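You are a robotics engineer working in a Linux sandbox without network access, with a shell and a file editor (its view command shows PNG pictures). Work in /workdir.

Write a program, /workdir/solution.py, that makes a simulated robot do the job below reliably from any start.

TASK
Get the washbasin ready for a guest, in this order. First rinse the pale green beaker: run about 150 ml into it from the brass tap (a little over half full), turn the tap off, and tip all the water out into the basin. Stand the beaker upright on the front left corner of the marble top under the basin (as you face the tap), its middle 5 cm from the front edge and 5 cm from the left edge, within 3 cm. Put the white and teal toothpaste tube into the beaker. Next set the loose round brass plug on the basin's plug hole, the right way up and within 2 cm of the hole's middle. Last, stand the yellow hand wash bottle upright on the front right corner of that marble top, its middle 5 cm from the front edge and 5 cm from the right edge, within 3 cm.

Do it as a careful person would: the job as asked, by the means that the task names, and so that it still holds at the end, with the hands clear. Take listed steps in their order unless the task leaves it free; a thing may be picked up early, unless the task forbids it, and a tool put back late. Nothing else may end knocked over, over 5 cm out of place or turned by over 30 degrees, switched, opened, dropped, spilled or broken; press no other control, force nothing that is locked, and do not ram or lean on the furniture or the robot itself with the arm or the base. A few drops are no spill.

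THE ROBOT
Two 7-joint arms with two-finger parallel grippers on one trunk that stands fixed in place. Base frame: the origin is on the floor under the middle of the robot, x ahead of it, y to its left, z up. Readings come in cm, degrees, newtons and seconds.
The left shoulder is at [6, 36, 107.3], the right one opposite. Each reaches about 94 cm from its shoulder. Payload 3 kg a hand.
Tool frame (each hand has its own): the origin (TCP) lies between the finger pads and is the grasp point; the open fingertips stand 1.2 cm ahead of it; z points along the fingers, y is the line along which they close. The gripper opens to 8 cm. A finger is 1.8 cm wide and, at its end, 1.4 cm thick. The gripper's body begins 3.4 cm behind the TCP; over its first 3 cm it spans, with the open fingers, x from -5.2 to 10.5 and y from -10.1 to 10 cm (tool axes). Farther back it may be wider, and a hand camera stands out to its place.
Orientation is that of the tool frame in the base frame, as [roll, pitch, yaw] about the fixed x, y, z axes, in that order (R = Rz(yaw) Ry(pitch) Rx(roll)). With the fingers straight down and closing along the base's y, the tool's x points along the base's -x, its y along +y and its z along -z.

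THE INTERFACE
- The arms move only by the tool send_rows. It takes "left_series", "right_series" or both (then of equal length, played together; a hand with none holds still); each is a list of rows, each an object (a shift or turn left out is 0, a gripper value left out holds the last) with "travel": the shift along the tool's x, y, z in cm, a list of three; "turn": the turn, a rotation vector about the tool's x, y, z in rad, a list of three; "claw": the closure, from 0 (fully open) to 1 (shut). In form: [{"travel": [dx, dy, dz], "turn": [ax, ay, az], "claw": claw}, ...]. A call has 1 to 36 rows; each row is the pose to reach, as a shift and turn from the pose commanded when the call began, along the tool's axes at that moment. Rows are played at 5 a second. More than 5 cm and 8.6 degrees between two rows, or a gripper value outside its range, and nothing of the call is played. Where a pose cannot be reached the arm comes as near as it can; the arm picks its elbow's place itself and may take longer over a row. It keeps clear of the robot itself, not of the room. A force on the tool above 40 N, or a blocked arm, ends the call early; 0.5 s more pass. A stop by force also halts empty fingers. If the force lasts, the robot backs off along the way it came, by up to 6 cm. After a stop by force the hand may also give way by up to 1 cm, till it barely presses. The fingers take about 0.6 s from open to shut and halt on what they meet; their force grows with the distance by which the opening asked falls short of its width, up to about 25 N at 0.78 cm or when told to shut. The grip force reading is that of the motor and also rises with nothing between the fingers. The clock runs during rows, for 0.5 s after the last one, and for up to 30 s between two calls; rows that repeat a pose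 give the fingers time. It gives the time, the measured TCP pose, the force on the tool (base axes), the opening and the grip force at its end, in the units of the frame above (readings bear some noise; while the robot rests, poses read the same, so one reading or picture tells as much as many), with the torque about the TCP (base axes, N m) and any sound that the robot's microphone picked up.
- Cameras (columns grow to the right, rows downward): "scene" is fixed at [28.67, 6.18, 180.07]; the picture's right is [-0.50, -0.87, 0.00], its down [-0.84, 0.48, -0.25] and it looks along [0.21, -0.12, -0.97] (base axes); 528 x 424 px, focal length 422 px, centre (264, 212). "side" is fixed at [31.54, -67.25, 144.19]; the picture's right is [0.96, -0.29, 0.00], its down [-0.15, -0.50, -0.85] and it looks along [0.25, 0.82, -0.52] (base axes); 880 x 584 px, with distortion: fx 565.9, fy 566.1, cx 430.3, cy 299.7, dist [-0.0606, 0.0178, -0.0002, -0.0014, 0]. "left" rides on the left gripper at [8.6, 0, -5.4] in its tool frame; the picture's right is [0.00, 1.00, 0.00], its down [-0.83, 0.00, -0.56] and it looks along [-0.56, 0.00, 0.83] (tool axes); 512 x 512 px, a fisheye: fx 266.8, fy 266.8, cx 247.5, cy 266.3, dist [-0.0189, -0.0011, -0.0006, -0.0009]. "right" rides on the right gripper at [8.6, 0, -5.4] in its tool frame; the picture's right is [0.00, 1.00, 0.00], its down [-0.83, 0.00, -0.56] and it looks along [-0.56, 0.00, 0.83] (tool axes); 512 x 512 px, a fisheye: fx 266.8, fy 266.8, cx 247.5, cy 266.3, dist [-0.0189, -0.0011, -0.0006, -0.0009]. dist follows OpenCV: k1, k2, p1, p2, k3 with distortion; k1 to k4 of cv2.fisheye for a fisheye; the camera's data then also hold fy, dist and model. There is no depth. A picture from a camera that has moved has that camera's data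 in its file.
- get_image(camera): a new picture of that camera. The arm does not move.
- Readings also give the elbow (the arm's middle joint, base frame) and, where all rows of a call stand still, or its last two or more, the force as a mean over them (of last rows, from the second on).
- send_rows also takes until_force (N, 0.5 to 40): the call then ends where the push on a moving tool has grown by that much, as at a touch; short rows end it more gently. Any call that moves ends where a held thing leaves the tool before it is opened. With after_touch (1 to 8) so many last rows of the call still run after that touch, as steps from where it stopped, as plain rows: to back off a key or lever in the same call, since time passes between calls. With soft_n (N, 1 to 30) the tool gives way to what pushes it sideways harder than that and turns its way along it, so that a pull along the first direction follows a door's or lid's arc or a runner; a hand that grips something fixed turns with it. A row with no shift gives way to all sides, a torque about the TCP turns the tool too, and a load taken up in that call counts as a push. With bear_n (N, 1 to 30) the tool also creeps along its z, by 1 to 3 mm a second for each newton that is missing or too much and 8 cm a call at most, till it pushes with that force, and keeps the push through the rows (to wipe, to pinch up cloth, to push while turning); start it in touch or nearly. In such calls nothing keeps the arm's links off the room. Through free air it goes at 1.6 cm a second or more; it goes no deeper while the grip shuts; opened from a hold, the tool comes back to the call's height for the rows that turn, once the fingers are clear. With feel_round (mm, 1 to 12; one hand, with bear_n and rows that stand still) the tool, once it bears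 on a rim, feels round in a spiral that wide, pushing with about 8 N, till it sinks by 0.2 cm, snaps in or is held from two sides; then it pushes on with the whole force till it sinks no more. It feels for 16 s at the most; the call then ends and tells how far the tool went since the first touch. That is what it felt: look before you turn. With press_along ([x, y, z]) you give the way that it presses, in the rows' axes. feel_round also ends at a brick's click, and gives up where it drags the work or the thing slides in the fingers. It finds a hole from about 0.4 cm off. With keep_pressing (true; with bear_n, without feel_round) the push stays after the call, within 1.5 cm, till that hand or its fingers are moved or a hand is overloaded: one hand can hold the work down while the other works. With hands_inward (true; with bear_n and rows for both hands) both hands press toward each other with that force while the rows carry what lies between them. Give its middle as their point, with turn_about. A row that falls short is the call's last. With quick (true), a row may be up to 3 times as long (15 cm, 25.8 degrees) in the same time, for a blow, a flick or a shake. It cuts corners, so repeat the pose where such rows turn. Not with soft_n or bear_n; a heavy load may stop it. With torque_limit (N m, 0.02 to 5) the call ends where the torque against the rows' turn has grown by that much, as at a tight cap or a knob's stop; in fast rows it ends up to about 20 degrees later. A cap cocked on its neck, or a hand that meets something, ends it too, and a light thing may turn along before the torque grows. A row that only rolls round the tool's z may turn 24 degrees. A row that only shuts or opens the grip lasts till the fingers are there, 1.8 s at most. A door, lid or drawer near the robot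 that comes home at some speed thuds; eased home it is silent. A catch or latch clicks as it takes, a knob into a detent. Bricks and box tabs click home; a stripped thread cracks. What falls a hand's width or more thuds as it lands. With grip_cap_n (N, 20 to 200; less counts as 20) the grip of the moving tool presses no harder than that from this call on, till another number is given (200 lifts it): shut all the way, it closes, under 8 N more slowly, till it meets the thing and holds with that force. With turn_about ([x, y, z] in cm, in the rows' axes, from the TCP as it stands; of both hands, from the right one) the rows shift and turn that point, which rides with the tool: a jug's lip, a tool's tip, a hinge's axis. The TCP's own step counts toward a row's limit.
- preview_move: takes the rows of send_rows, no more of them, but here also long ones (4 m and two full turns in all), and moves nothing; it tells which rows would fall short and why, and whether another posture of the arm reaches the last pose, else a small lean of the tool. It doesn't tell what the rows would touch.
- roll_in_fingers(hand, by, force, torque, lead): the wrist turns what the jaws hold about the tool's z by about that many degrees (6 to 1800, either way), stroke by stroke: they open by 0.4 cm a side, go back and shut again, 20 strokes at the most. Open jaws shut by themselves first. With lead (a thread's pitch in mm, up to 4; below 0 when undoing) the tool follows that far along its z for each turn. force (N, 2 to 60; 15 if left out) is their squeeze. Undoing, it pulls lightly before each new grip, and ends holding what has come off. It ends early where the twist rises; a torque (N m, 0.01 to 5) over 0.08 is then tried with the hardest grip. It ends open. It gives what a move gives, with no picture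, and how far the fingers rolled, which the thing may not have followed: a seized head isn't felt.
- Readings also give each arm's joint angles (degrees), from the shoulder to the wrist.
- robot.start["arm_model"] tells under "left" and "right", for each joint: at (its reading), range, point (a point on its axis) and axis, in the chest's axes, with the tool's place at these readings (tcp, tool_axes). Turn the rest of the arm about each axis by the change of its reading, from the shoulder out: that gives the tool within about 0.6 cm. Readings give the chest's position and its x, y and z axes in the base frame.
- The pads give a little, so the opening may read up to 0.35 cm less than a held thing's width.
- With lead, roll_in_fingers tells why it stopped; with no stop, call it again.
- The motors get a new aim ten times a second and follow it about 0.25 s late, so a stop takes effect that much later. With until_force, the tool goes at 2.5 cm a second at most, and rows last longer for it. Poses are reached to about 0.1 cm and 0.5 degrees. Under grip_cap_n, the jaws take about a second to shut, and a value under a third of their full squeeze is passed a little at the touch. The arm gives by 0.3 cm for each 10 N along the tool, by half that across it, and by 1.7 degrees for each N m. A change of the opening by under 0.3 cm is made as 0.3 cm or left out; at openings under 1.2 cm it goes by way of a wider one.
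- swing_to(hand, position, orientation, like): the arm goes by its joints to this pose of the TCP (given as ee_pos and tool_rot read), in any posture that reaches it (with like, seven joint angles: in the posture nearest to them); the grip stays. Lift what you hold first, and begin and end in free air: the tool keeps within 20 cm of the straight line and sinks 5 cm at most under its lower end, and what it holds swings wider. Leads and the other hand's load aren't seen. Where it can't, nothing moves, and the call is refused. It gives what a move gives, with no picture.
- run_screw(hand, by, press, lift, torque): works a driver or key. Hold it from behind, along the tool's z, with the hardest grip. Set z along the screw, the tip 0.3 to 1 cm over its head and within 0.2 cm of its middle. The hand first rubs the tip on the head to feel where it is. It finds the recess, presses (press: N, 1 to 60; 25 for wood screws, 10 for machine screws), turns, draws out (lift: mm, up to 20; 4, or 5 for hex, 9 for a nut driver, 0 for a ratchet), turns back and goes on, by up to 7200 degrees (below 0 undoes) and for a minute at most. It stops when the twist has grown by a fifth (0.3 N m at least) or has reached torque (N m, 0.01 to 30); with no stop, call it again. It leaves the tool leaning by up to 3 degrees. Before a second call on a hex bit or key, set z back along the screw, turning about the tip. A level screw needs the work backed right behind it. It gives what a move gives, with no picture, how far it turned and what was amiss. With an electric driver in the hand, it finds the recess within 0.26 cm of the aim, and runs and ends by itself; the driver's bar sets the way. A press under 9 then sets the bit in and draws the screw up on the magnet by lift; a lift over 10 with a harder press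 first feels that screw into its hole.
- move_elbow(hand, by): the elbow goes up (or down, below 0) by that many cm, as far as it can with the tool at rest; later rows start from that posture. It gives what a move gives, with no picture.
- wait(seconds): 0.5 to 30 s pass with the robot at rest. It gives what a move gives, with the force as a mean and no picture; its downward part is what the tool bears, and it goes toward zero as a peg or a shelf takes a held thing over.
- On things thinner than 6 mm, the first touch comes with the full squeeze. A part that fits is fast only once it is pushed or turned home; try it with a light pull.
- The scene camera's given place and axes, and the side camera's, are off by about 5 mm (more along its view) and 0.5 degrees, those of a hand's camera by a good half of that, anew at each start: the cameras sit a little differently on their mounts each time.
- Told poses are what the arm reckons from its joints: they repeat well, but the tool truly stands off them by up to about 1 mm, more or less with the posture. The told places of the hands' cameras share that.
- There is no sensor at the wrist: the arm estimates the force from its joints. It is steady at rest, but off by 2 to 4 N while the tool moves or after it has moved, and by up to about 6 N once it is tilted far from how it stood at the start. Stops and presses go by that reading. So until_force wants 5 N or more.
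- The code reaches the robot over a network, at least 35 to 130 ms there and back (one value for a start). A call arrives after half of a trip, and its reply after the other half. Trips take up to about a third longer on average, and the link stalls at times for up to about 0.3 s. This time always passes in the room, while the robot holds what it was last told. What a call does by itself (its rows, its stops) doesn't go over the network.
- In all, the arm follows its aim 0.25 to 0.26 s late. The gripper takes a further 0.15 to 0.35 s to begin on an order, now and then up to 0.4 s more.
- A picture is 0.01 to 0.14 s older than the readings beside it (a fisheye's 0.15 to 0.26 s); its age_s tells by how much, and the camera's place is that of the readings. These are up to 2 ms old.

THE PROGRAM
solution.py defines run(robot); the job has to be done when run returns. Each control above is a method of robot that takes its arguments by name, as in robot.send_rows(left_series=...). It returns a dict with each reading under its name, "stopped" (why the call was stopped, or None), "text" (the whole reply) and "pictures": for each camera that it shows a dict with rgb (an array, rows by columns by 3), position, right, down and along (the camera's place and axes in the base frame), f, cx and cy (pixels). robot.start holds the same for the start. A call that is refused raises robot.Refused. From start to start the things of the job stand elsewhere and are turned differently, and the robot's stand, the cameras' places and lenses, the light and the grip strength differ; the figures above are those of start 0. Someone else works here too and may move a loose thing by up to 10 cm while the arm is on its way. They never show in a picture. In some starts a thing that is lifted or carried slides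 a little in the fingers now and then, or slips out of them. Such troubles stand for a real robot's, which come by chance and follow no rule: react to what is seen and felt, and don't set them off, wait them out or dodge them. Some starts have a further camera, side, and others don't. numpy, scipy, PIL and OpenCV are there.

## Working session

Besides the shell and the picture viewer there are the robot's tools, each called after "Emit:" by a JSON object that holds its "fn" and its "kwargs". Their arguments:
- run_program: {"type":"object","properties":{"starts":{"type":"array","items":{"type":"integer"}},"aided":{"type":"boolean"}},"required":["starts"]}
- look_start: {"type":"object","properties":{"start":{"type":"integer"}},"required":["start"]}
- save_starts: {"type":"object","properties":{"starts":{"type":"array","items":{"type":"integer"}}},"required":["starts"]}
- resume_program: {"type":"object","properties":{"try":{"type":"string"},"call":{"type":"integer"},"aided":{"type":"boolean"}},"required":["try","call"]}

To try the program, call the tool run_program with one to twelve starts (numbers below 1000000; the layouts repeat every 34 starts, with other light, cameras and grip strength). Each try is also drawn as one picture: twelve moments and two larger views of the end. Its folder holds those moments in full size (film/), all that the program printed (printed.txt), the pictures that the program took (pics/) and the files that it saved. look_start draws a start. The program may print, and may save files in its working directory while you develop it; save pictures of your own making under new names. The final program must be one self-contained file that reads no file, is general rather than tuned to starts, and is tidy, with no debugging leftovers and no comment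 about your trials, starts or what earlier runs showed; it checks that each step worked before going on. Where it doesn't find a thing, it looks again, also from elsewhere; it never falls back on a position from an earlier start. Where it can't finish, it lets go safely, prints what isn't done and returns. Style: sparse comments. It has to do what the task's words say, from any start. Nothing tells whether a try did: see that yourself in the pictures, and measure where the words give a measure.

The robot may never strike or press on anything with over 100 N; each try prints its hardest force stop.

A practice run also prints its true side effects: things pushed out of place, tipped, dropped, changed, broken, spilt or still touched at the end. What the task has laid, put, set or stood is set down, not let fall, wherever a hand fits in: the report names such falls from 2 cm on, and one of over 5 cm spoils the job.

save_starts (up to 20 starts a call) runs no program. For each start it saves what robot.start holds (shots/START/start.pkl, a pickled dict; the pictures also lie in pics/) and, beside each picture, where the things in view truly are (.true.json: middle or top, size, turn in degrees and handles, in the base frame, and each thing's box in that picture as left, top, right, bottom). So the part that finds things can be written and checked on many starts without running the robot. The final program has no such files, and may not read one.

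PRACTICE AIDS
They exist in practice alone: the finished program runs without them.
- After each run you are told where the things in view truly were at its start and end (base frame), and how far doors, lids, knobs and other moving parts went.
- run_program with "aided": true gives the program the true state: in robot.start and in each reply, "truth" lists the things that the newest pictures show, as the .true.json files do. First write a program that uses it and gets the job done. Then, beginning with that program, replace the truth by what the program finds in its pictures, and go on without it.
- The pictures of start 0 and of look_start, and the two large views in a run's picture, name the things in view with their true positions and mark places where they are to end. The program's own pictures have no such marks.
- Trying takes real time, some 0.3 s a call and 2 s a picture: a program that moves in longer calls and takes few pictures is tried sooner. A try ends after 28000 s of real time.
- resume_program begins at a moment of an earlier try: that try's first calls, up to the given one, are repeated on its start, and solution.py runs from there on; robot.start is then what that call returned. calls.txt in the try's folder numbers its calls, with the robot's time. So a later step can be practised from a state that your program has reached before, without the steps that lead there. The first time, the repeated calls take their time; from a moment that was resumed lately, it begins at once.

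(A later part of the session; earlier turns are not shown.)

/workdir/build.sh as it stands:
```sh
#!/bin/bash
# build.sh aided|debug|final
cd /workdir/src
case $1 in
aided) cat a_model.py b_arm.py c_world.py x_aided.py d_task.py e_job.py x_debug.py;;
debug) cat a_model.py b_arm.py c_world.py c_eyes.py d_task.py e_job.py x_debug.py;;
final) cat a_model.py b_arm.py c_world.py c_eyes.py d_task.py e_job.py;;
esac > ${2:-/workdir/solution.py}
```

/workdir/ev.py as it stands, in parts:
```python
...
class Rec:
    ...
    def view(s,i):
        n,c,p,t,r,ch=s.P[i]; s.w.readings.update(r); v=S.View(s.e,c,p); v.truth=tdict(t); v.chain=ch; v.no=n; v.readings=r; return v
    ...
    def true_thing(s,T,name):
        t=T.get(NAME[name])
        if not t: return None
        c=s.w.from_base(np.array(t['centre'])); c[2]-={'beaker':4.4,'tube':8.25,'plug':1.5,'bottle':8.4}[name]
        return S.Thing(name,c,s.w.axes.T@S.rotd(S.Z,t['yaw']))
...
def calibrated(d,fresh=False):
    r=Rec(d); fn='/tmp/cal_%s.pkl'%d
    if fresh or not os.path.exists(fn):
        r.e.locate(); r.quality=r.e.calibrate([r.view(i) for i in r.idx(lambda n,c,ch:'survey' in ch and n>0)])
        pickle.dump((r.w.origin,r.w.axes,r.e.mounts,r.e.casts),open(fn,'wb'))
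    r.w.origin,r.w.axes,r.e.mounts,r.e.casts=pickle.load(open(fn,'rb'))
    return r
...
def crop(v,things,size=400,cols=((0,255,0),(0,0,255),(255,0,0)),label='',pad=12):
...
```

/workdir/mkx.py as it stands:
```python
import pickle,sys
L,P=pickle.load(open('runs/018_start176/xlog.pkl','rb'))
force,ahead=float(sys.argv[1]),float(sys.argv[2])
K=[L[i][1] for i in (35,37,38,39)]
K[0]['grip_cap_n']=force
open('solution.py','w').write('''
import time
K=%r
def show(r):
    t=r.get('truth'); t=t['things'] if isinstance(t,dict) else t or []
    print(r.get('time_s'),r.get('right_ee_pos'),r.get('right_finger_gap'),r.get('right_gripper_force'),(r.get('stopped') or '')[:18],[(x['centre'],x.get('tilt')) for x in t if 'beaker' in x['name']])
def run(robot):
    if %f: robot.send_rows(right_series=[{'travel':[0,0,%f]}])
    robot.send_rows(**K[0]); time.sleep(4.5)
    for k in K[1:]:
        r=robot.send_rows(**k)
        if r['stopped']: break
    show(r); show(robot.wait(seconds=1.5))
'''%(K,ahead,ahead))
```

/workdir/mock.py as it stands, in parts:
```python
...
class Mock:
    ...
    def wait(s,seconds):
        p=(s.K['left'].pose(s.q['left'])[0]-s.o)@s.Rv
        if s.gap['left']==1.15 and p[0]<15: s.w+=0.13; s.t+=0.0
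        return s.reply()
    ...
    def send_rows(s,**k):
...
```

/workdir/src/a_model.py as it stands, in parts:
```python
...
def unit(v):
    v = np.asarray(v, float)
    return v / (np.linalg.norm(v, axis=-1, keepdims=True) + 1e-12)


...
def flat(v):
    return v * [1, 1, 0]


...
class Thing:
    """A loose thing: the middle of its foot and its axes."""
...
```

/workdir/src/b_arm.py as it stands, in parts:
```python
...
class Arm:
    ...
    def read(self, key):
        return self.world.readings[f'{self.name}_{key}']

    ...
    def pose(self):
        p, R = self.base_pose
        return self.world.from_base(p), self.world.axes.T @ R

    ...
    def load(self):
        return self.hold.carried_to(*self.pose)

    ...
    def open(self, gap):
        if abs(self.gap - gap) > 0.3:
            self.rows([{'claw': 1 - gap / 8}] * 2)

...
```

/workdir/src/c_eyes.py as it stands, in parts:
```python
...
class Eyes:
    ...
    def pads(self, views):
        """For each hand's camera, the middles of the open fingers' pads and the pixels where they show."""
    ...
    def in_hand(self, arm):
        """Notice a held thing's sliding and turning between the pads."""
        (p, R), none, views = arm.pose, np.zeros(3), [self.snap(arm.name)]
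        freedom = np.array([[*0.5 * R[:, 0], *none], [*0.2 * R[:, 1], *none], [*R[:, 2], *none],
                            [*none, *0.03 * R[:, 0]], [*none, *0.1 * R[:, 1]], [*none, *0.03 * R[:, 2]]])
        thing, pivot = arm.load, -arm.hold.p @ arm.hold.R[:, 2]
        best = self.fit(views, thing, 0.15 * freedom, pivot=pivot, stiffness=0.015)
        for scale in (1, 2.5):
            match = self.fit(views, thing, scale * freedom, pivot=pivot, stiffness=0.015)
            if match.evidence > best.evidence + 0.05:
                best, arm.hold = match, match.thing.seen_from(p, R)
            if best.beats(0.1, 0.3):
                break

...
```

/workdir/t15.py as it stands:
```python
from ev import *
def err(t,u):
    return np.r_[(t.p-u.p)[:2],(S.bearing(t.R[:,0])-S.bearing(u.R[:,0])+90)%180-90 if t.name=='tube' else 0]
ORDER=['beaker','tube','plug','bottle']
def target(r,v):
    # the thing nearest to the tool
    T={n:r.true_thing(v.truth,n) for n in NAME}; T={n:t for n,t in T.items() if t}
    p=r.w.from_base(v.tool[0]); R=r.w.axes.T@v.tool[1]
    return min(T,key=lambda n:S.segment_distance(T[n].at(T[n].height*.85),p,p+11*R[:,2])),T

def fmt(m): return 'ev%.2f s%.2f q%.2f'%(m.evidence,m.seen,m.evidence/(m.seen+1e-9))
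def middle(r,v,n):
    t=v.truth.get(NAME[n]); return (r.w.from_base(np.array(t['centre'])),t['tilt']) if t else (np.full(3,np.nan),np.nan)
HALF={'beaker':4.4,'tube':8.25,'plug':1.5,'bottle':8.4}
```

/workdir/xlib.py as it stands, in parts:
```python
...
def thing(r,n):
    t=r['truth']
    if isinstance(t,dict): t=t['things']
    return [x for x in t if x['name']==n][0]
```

Emit:
{"fn": "resume_program", "kwargs": {"try": "018_start176", "call": 35, "aided": true}}

```text
start 176: the program crashed; ended at 106 s after 0 calls; force stops 0; side effects: none; picture: runs/020_start176/film.png
truly, at the start (base frame, cm): rinsing beaker middle [31.0, 13.8, 81.0], turned 51.0 degrees; basin middle [53.7, 10.5, 83.9], turned 45.0 degrees; vanity top middle [53.5, 9.5, 76.0], turned 45.0 degrees; toothpaste tube middle [55.9, -14.9, 84.8], turned 45.0 degrees; basin plug middle [63.6, -8.5, 78.1], turned 45.0 degrees; plug hole top [53.7, 10.5, 78.7], turned 45.0 degrees; hand wash bottle middle [76.2, 6.7, 85.0], turned -39.0 degrees; temperature knob middle [59.9, 27.7, 112.2], turned to 0.0 degrees (shut -45.0, open 45.0); tap lever middle [59.2, 27.1, 107.1], turned to 0.0 degrees (shut 0.0, open 48.0)
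truly, at the end (base frame, cm): rinsing beaker middle [31.0, 13.8, 81.0], turned 51.0 degrees; basin middle [53.7, 10.5, 83.9], turned 45.0 degrees; vanity top middle [53.5, 9.5, 76.0], turned 45.0 degrees; toothpaste tube middle [55.9, -14.9, 84.8], turned 45.0 degrees; basin plug middle [63.6, -8.5, 78.1], turned 45.0 degrees; plug hole top [53.7, 10.5, 78.7], turned 45.0 degrees; hand wash bottle middle [76.2, 6.7, 85.0], turned -39.0 degrees; temperature knob middle [59.9, 27.7, 112.2], turned to 0.0 degrees (shut -45.0, open 45.0); tap lever middle [59.2, 27.1, 107.1], turned to 0.0 degrees (shut 0.0, open 48.0); vanity drawer middle [48.0, 4.0, 44.6], slid to 0.0 (shut 0.0, open 30.0)
truly, parts that move: temperature knob turns from -45 (shut) to 45 (open) degrees: 0 at the start, 0 to 0 on the way, 0 at the end; tap lever turns from 0 (shut) to 48 (open) degrees: 0 at the start, 0 to 0 on the way, 0 at the end; vanity drawer slides from 0 (shut) to 300 (open) mm: 0 at the start, 0 to 0 on the way, 0 at the end
urn': [-0.001993575909917792, -0.0005224753747693305, 0.0006428996688124332]}, {'travel': [5.211821487832269, -0.0034616110738793773, -1.6737924849303238], 'turn': [-0.0023258385615707576, -0.0006095546038975522, 0.0007500496136145055]}, {'travel': [5.9563674146654515, -0.003956126941576431, -1.9129056970632274], 'turn': [-0.0026581012132237234, -0.0006966338330257741, 0.0008571995584165777]}, {'travel': [6.700913341498633, -0.004450642809273485, -2.152018909196131], 'turn': [-0.0029903638648766887, -0.0007837130621539958, 0.00096434950321865]}, {'travel': [7.445459268331814, -0.004945158676970539, -2.391132121329034], 'turn': [-0.003322626516529654, -0.0008707922912822175, 0.0010714994480207221]}, {'travel': [8.190005195164996, -0.005439674544667593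, -2.630245333461938], 'turn': [-0.00365488916818262, -0.0009578715204104394, 0.0011786493928227944]}, {'travel': [8.934551121998176, -0.005934190412364647, -2.869358545594841], 'turn': [-0.003987151819835584, -0.001044950749538661, 0.0012857993376248664]}, {'travel': [9.679097048831359, -0.0064287062800617014, -3.1084717577277448], 'turn': [-0.00431941447148855, -0.0011320299786668829, 0.001392949282426939]}, {'travel': [10.423642975664539, -0.006923222147758755, -3.3475849698606477], 'turn': [-0.004651677123141515, -0.0012191092077951044, 0.001500099227229011]}, {'travel': [11.168188902497722, -0.007417738015455809, -3.586698181993551], 'turn': [-0.004983939774794481, -0.0013061884369233263, 0.0016072491720310832]}, {'travel': [11.912734829330903, -0.007912253883152863, -3.825811394126455], 'turn': [-0.005316202426447447, -0.0013932676660515482, 0.0017143991168331555]}, {'travel': [12.657280756164084, -0.008406769750849917, -4.064924606259358], 'turn': [-0.005648465078100412, -0.0014803468951797697, 0.0018215490616352275]}, {'travel': [13.401826682997266, -0.00890128561854697, -4.304037818392262], 'turn': [-0.0059807277297533774, -0.0015674261243079917, 0.0019286990064373]}, {'travel': [14.146372609830447, -0.009395801486244025, -4.543151030525165], 'turn': [-0.006312990381406342, -0.0016545053534362131, 0.002035848951239372]}, {'travel': [14.642736561052567, -0.009725478731375393, -4.702559838613767], 'turn': [-0.006534498815841653, -0.0017125581728550277, 0.0021072822477740867]}, {'travel': [14.890918536663628, -0.009890317353941079, -4.782264242658068], 'turn': [-0.006645253033059308, -0.001741584582564435, 0.0021429988960414443]}]}]
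                                  ^^
NameError: name 'np' is not defined
```

```bash
cd /workdir && sed -i 's/^import time$/import time, numpy as np/' mkx.py && python mkx.py 20 0 && python -c "import runpy;runpy.run_path('solution.py')"
```

```text
(no output)
```

Emit:
{"fn": "resume_program", "kwargs": {"try": "018_start176", "call": 35, "aided": true}}

```text
start 176: the program ran to its end; ended at 122 s after 5 calls; force stops 0; side effects: beaker is still touched; picture: runs/021_start176/film.png
truly, at the start (base frame, cm): rinsing beaker middle [31.0, 13.8, 81.0], turned 51.0 degrees; basin middle [53.7, 10.5, 83.9], turned 45.0 degrees; vanity top middle [53.5, 9.5, 76.0], turned 45.0 degrees; toothpaste tube middle [55.9, -14.9, 84.8], turned 45.0 degrees; basin plug middle [63.6, -8.5, 78.1], turned 45.0 degrees; plug hole top [53.7, 10.5, 78.7], turned 45.0 degrees; hand wash bottle middle [76.2, 6.7, 85.0], turned -39.0 degrees; temperature knob middle [59.9, 27.7, 112.2], turned to 0.0 degrees (shut -45.0, open 45.0); tap lever middle [59.2, 27.1, 107.1], turned to 0.0 degrees (shut 0.0, open 48.0)
truly, at the end (base frame, cm): rinsing beaker middle [31.3, 11.4, 98.1], turned 35.0 degrees; basin middle [53.7, 10.5, 83.9], turned 45.0 degrees; vanity top middle [53.5, 9.5, 76.0], turned 45.0 degrees; toothpaste tube middle [55.9, -14.9, 84.8], turned 45.0 degrees; basin plug middle [63.6, -8.5, 78.1], turned 45.0 degrees; plug hole top [53.7, 10.5, 78.7], turned 45.0 degrees; hand wash bottle middle [76.2, 6.7, 85.0], turned -39.0 degrees; tap lever middle [59.2, 27.1, 107.1], turned to 0.0 degrees (shut 0.0, open 48.0); temperature knob middle [59.9, 27.7, 112.2], turned to 0.0 degrees (shut -45.0, open 45.0)
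truly, parts that move: temperature knob turns from -45 (shut) to 45 (open) degrees: 0 at the start, 0 to 0 on the way, 0 at the end; tap lever turns from 0 (shut) to 48 (open) degrees: 0 at the start, 0 to 0 on the way, 0 at the end; vanity drawer slides from 0 (shut) to 300 (open) mm: 0 at the start, 0 to 0 on the way, 0 at the end
120.2 [30.7, 11.17, 100.92] 7.07 16.9  [([31.3, 11.4, 98.1], 0)]
122.2 [30.7, 11.16, 100.92] 7.07 17.3  [([31.3, 11.4, 98.1], 0)]
```

```bash
cd /workdir && python mkx.py 200 0
```

```text
(no output)
```

Emit:
{"fn": "resume_program", "kwargs": {"try": "018_start176", "call": 35, "aided": true}}

```text
start 176: the program ran to its end; ended at 122 s after 5 calls; force stops 0; side effects: beaker is still touched; picture: runs/022_start176/film.png
truly, at the start (base frame, cm): rinsing beaker middle [31.0, 13.8, 81.0], turned 51.0 degrees; basin middle [53.7, 10.5, 83.9], turned 45.0 degrees; vanity top middle [53.5, 9.5, 76.0], turned 45.0 degrees; toothpaste tube middle [55.9, -14.9, 84.8], turned 45.0 degrees; basin plug middle [63.6, -8.5, 78.1], turned 45.0 degrees; plug hole top [53.7, 10.5, 78.7], turned 45.0 degrees; hand wash bottle middle [76.2, 6.7, 85.0], turned -39.0 degrees; temperature knob middle [59.9, 27.7, 112.2], turned to 0.0 degrees (shut -45.0, open 45.0); tap lever middle [59.2, 27.1, 107.1], turned to 0.0 degrees (shut 0.0, open 48.0)
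truly, at the end (base frame, cm): rinsing beaker middle [31.1, 11.3, 98.5], turned 37.0 degrees; basin middle [53.7, 10.5, 83.9], turned 45.0 degrees; vanity top middle [53.5, 9.5, 76.0], turned 45.0 degrees; toothpaste tube middle [55.9, -14.9, 84.8], turned 45.0 degrees; basin plug middle [63.6, -8.5, 78.1], turned 45.0 degrees; plug hole top [53.7, 10.5, 78.7], turned 45.0 degrees; hand wash bottle middle [76.2, 6.7, 85.0], turned -39.0 degrees; tap lever middle [59.2, 27.1, 107.1], turned to 0.0 degrees (shut 0.0, open 48.0); temperature knob middle [59.9, 27.7, 112.2], turned to 0.0 degrees (shut -45.0, open 45.0)
truly, parts that move: temperature knob turns from -45 (shut) to 45 (open) degrees: 0 at the start, 0 to 0 on the way, 0 at the end; tap lever turns from 0 (shut) to 48 (open) degrees: 0 at the start, 0 to 0 on the way, 0 at the end; vanity drawer slides from 0 (shut) to 300 (open) mm: 0 at the start, 0 to 0 on the way, 0 at the end
120.2 [30.72, 11.14, 100.94] 6.99 36.5  [([31.1, 11.3, 98.5], 3)]
122.2 [30.72, 11.14, 100.95] 6.99 36.9  [([31.1, 11.3, 98.5], 3)]
```

```bash
cd /workdir && sed -i "s/time.sleep(4.5)/r=robot.get_image(camera='right'); time.sleep(4.9)/; s/        if r\['stopped'\]: break/        print(r['time_s'],r['right_finger_gap'])\n        if r['stopped']: break/" mkx.py && python mkx.py 200 0
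```

```text
(no output)
```

Emit:
{"fn": "resume_program", "kwargs": {"try": "018_start176", "call": 35, "aided": true}}

```text
start 176: the program ran to its end; ended at 123 s after 6 calls; force stops 0; side effects: beaker is still touched; picture: runs/023_start176/film.png
truly, at the start (base frame, cm): rinsing beaker middle [31.0, 13.8, 81.0], turned 51.0 degrees; basin middle [53.7, 10.5, 83.9], turned 45.0 degrees; vanity top middle [53.5, 9.5, 76.0], turned 45.0 degrees; toothpaste tube middle [55.9, -14.9, 84.8], turned 45.0 degrees; basin plug middle [63.6, -8.5, 78.1], turned 45.0 degrees; plug hole top [53.7, 10.5, 78.7], turned 45.0 degrees; hand wash bottle middle [76.2, 6.7, 85.0], turned -39.0 degrees; temperature knob middle [59.9, 27.7, 112.2], turned to 0.0 degrees (shut -45.0, open 45.0); tap lever middle [59.2, 27.1, 107.1], turned to 0.0 degrees (shut 0.0, open 48.0)
truly, at the end (base frame, cm): rinsing beaker middle [31.3, 11.3, 98.1], turned 35.0 degrees; basin middle [53.7, 10.5, 83.9], turned 45.0 degrees; vanity top middle [53.5, 9.5, 76.0], turned 45.0 degrees; toothpaste tube middle [55.9, -14.9, 84.8], turned 45.0 degrees; basin plug middle [63.6, -8.5, 78.1], turned 45.0 degrees; plug hole top [53.7, 10.5, 78.7], turned 45.0 degrees; hand wash bottle middle [76.2, 6.7, 85.0], turned -39.0 degrees; tap lever middle [59.2, 27.1, 107.1], turned to 0.0 degrees (shut 0.0, open 48.0); temperature knob middle [59.9, 27.7, 112.2], turned to 0.0 degrees (shut -45.0, open 45.0)
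truly, parts that move: temperature knob turns from -45 (shut) to 45 (open) degrees: 0 at the start, 0 to 0 on the way, 0 at the end; tap lever turns from 0 (shut) to 48 (open) degrees: 0 at the start, 0 to 0 on the way, 0 at the end; vanity drawer slides from 0 (shut) to 300 (open) mm: 0 at the start, 0 to 0 on the way, 0 at the end
114.0 7.03
115.7 7.03
120.6 7.03
120.6 [30.72, 11.12, 100.98] 7.03 38.0  [([31.3, 11.3, 98.1], 0)]
122.7 [30.71, 11.12, 100.97] 7.03 37.3  [([31.3, 11.3, 98.1], 0)]
```

```bash
cd /workdir && python - <<'E'
import pickle
L,P=pickle.load(open('runs/018_start176/xlog.pkl','rb'))
k=dict(L[39][1],grip_cap_n=20)
open('solution.py','w').write('''
import numpy as np
K=%r
def show(r):
    t=r.get('truth'); t=t['things'] if isinstance(t,dict) else t or []
    print(r.get('time_s'),r.get('right_ee_pos'),r.get('right_finger_gap'),r.get('right_gripper_force'),(r.get('stopped') or '')[:18],[(x['centre'],x.get('tilt')) for x in t if 'beaker' in x['name']])
def run(robot):
    show(robot.send_rows(**K)); show(robot.wait(seconds=1.5))
'''%k)
E
```

```text
(no output)
```

Emit:
{"fn": "resume_program", "kwargs": {"try": "018_start176", "call": 39, "aided": true}}

```text
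start 176: the program ran to its end; ended at 121 s after 2 calls; force stops 0; side effects: beaker broken; beaker was dropped, not set down; picture: runs/024_start176/film.png
truly, at the start (base frame, cm): rinsing beaker middle [31.0, 13.8, 81.0], turned 51.0 degrees; basin middle [53.7, 10.5, 83.9], turned 45.0 degrees; vanity top middle [53.5, 9.5, 76.0], turned 45.0 degrees; toothpaste tube middle [55.9, -14.9, 84.8], turned 45.0 degrees; basin plug middle [63.6, -8.5, 78.1], turned 45.0 degrees; plug hole top [53.7, 10.5, 78.7], turned 45.0 degrees; hand wash bottle middle [76.2, 6.7, 85.0], turned -39.0 degrees; temperature knob middle [59.9, 27.7, 112.2], turned to 0.0 degrees (shut -45.0, open 45.0); tap lever middle [59.2, 27.1, 107.1], turned to 0.0 degrees (shut 0.0, open 48.0)
truly, at the end (base frame, cm): rinsing beaker middle [69.5, 1155.6, -5997.1], turned 35.0 degrees; basin middle [53.7, 10.5, 83.9], turned 45.0 degrees; vanity top middle [53.5, 9.5, 76.0], turned 45.0 degrees; toothpaste tube middle [55.9, -14.9, 84.8], turned 45.0 degrees; basin plug middle [63.6, -8.5, 78.1], turned 45.0 degrees; plug hole top [53.7, 10.5, 78.7], turned 45.0 degrees; hand wash bottle middle [76.2, 6.7, 85.0], turned -39.0 degrees; temperature knob middle [59.9, 27.7, 112.2], turned to 0.0 degrees (shut -45.0, open 45.0); tap lever middle [59.2, 27.1, 107.1], turned to 0.0 degrees (shut 0.0, open 48.0)
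truly, parts that move: temperature knob turns from -45 (shut) to 45 (open) degrees: 0 at the start, 0 to 0 on the way, 0 at the end; tap lever turns from 0 (shut) to 48 (open) degrees: 0 at the start, 0 to 0 on the way, 0 at the end; vanity drawer slides from 0 (shut) to 300 (open) mm: 0 at the start, 0 to 0 on the way, 0 at the end
118.8 [30.61, 11.19, 93.88] 6.04 0.1 stopped in row 12  [([23.7, 28.5, 43.7], 51)]
120.8 [30.61, 11.17, 93.87] 1.03 0.1  [([69.5, 1155.6, -5997.1], 49)]
```

```bash
cd /workdir && ./build.sh debug; for s in 171 172 174 177 160; do echo == $s; grep "tube\b.*err\|OFF\|SLID" runs/018_start$s/log.txt | grep -v "any \|confirm tube" | cut -c1-170; done; echo; grep -h "confirm beaker" runs/018_start1*/log.txt | awk -F'pic' '{print $2, $1}' | sort -n | awk '$1>19' | cut -c1-120 | head -30; grep "confirm plug" runs/018_start177/log.txt | cut -c1-150;  grep "held plug" runs/018_start177/log.txt | cut -c1-150
```

```text
== 171
   held tube [-16.3 -19.4  76.6] lean 0 err [ 0.2 -0.  -0. ] true tilt 0 0.0 ev0.16 s0.52 ev0.18 s0.56 pic 25
HELD_OFF tube [-15.2 -16.3  96.1] lean 10 err [ 0.9 -0.   0.7] true tilt 0 2.1 ev0.17 s0.52 ev0.23 s0.58 pic 26
   held tube [-16.3  18.   95.2] lean 0 err [ 0.7 -0.  -0. ] true tilt 10 0.0 ev0.21 s0.60 ev0.26 s0.57 pic 27
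== 172
   held tube [-16.3 -19.4  76.7] lean 0 err [0.1 0.  0. ] true tilt 0 0.0 ev0.18 s0.54 ev0.20 s0.55 pic 20
HELD_OFF tube [-14.1 -16.2  94.3] lean 3 err [ 0.7  0.1 -1.1] true tilt 0 1.5 ev0.19 s0.55 ev0.21 s0.58 pic 21
   held tube [-16.5  17.9  95.1] lean 0 err [ 0.8 -0.1 -0.1] true tilt 3 0.0 ev0.18 s0.57 ev0.22 s0.60 pic 22
== 174
   held tube [-16.4 -19.4  76.5] lean 0 err [-0.   0.  -0.1] true tilt 0 0.0 ev0.18 s0.55 ev0.21 s0.54 pic 25
SLID tube [-14.8 -16.3  95.6] lean 6 err [ 0.5 -0.1  0.3] true tilt 0 1.4 ev0.18 s0.53 ev0.21 s0.54 pic 26
   held tube [-16.3  17.9  95.2] lean 0 err [ 0.5 -0.1 -0.1] true tilt 5 0.0 ev0.21 s0.58 ev0.23 s0.59 pic 27
== 177
   held tube [-16.3 -19.5  76.6] lean 0 err [ 0.3 -0.1 -0. ] true tilt 0 0.0 ev0.17 s0.53 ev0.19 s0.53 pic 25
   held tube [-13.9 -15.7  77. ] lean 2 err [ 0.3 -0.1  0.3] true tilt 1 0.6 ev0.14 s0.65 ev0.20 s0.53 pic 31
   held tube [-14.7 -16.3  95.8] lean 1 err [ 0.3 -0.1  0.5] true tilt 1 0.6 ev0.16 s0.66 ev0.21 s0.56 pic 32
   held tube [-16.1  17.9  95.8] lean 0 err [0.4 0.  0.5] true tilt 2 0.7 ev0.15 s0.77 ev0.22 s0.56 pic 33
OFF plug [ 0.2  0.1 78.7] lean 3 err [ 0.6  0.3 -0.4] true tilt 11
== 160
OFF beaker [-6.7 18.9 76.6] lean 0 err [ 0.2 -0.8  0. ] true tilt 1
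   held tube [-17.  -19.5  76.7] lean 0 err [0.1 0.  0.1] true tilt 0 0.0 ev0.17 s0.47 ev0.20 s0.54 pic 25
   held tube [-14.4 -16.2  95.3] lean 0 err [0.2 0.2 0. ] true tilt 0 0.0 ev0.19 s0.57 ev0.21 s0.61 pic 26
   held tube [-16.1  17.7  95.1] lean 0 err [0.3 0.1 0.1] true tilt 0 0.0 ev0.18 s0.55 ev0.21 s0.57 pic 27

 22    confirm beaker ev0.28 s0.55 [-16.1  17.9  76.6] lean 0 err [ 0.2 -0.   0. ] true tilt 0 | top ev0.28 s0.56 [-16.1
 22    confirm beaker ev0.49 s0.96 [-16.2  17.8  76.6] lean 0 err [ 0.3 -0.1 -0. ] true tilt 0 | top ev0.48 s0.96 [-16.2
 22    confirm beaker ev0.50 s0.96 [-16.2  17.9  76.6] lean 0 err [-0.1 -0.1  0. ] true tilt 0 | top ev0.50 s0.96 [-16.2
 22    confirm beaker ev0.51 s0.95 [-16.1  17.8  76.6] lean 0 err [ 0.1  0.1 -0. ] true tilt 0 | top ev0.51 s0.95 [-16.1
 22    confirm beaker ev0.52 s0.95 [-16.2  17.9  76.6] lean 0 err [-0.2  0.   0. ] true tilt 0 | top ev0.52 s0.95 [-16.2
 22    confirm beaker ev0.52 s0.96 [-16.3  18.   76.6] lean 0 err [ 0. -0.  0.] true tilt 0 | top ev0.52 s0.96 [-16.3  1
 23    confirm beaker ev0.30 s0.75 [-16.2  17.7  76.6] lean 0 err [ 0.1 -0.1  0. ] true tilt 0 | top ev0.30 s0.75 [-16.2
 23    confirm beaker ev0.31 s0.77 [-16.2  17.8  76.6] lean 0 err [-0. -0. -0.] true tilt 0 | top ev0.31 s0.77 [-16.2  1
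 23    confirm beaker ev0.32 s0.74 [-16.1  17.9  76.6] lean 0 err [ 0.   0.1 -0. ] true tilt 0 | top ev0.32 s0.75 [-16.1
 23    confirm beaker ev0.32 s0.78 [-16.1  17.9  76.6] lean 0 err [ 0.   0.1 -0. ] true tilt 0 | top ev0.32 s0.78 [-16.1
 23    confirm beaker ev0.34 s0.81 [-16.5  17.7  76.6] lean 0 err [ 0.  -0.1  0. ] true tilt 0 | top ev0.35 s0.80 [-16.5
 28    confirm beaker ev0.31 s0.75 [-16.1  17.7  76.6] lean 0 err [ 0.1  0.  -0. ] true tilt 0 | top ev0.31 s0.75 [-16.1
 28    confirm beaker ev0.36 s0.81 [-16.4  17.9  76.6] lean 0 err [ 0.1 -0.1 -0. ] true tilt 0 | top ev0.36 s0.81 [-16.4
 28    confirm beaker ev0.36 s0.82 [-16.2  17.9  76.6] lean 0 err [-0.1 -0.1  0. ] true tilt 0 | top ev0.36 s0.81 [-16.2
 28    confirm beaker ev0.36 s0.83 [-16.1  17.9  76.6] lean 0 err [-0.1 -0.   0. ] true tilt 0 | top ev0.37 s0.82 [-16.1
 28    confirm beaker ev0.38 s0.89 [-16.2  18.   76.6] lean 0 err [ 0.2 -0.   0. ] true tilt 0 | top ev0.38 s0.90 [-16.2
 34    confirm beaker ev0.38 s0.85 [-16.1  17.8  76.6] lean 0 err [ 0.2 -0.1  0. ] true tilt 0 | top ev0.39 s0.85 [-16.2
   confirm plug ev0.52 s1.00 [ -8.3 -20.6  76.6] lean 0 err [ 0.2 -0.1  0. ] true tilt 0 | top ev0.53 s1.00 [ -8.3 -20.6  76.6] pic 36
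   confirm plug ev0.55 s1.00 [ -8.3 -20.6  76.6] lean 0 err [ 0.1 -0.1  0. ] true tilt 0 | top ev0.55 s1.00 [ -8.3 -20.6  76.6] pic 37
   confirm plug ev0.47 s1.00 [ 0.2  0.1 78.7] lean 3 err [ 0.6  0.3 -0.4] true tilt 11 | top ev0.01 s0.05 [ -4.7 -16.5  76.6] pic 41
   held plug [ -8.2 -20.5  76.4] lean 3 err [ 0.2  0.  -0.2] true tilt 1 0.3 ev0.35 s0.87 ev0.42 s0.81 pic 38
   held plug [-14.3 -15.8  93.6] lean 2 err [ 0.5  0.6 -0.3] true tilt 7 0.5 ev0.30 s0.81 ev0.36 s0.85 pic 39
   held plug [-0.  -0.  81.7] lean 14 err [ 0.5  0.3 -0.4] true tilt 13 0.0 ev0.37 s0.85 ev0.38 s0.82 pic 40
```

```bash
cd /workdir && for f in runs/01[5-8]_*/log.txt; do grep "confirm plug" $f | tail -1 | sed -E 's/.*lean ([0-9]+) err (\[[^]]*\]) true tilt ([0-9]+).*/\3/'; done | sort -n | uniq -c; python - <<'E'
from t15 import *
r=calibrated('018_start171')
ims=[]
for i in (25,26):
    v=r.view(i); arm=r.job.right; t=r.true_thing(v.truth,'tube'); y=S.unit(S.flat(arm.pose[1][:,1])); t.R=np.stack([np.cross(y,S.Z),y,S.Z],1)
    ims.append(crop(v,[t],size=600,label=str(i)))
r=calibrated('018_start177'); v=r.view(41); ims.append(crop(v,[S.Thing('plug',np.array([0,0,78.7]))],size=600,pad=20))
cv2.imwrite('v/a.png',np.hstack(ims))
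E
```

```text
     46 0
      1 11
```

View /workdir/v/a.png

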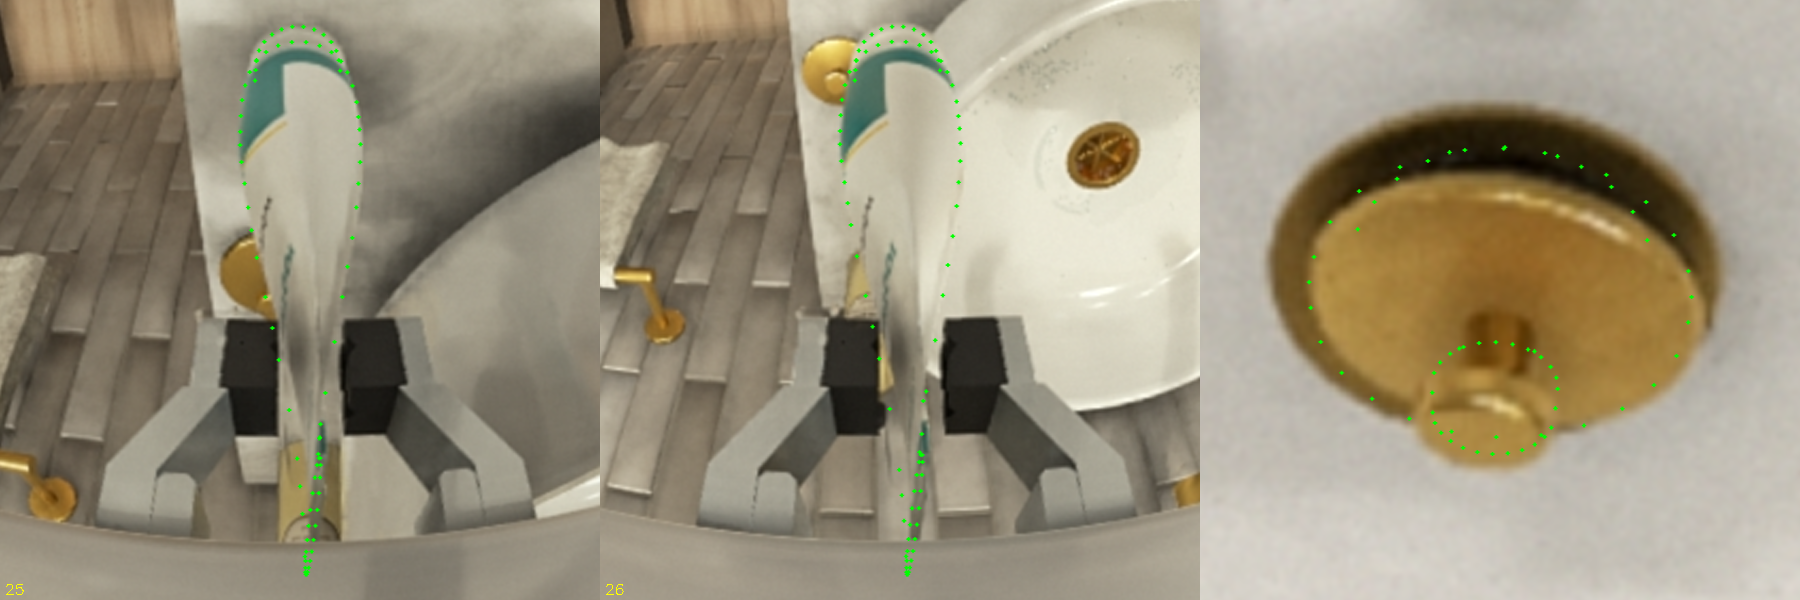

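```bash
cd /workdir && python - <<'E'
p='src/c_eyes.py'; s=open(p).read()
s=s.replace('''            if match.evidence > best.evidence + 0.05:
''','''            if match.evidence > best.evidence + (0.12 if thing.name == 'tube' else 0.05):
''')
s=s.replace('''        """Notice a held thing's sliding and turning between the pads."""''','''        """Notice a held thing's sliding and turning between the pads; the tube, seen edge on, tells little."""''')
open(p,'w').write(s)
E
./build.sh debug
```

```text
(no output)
```

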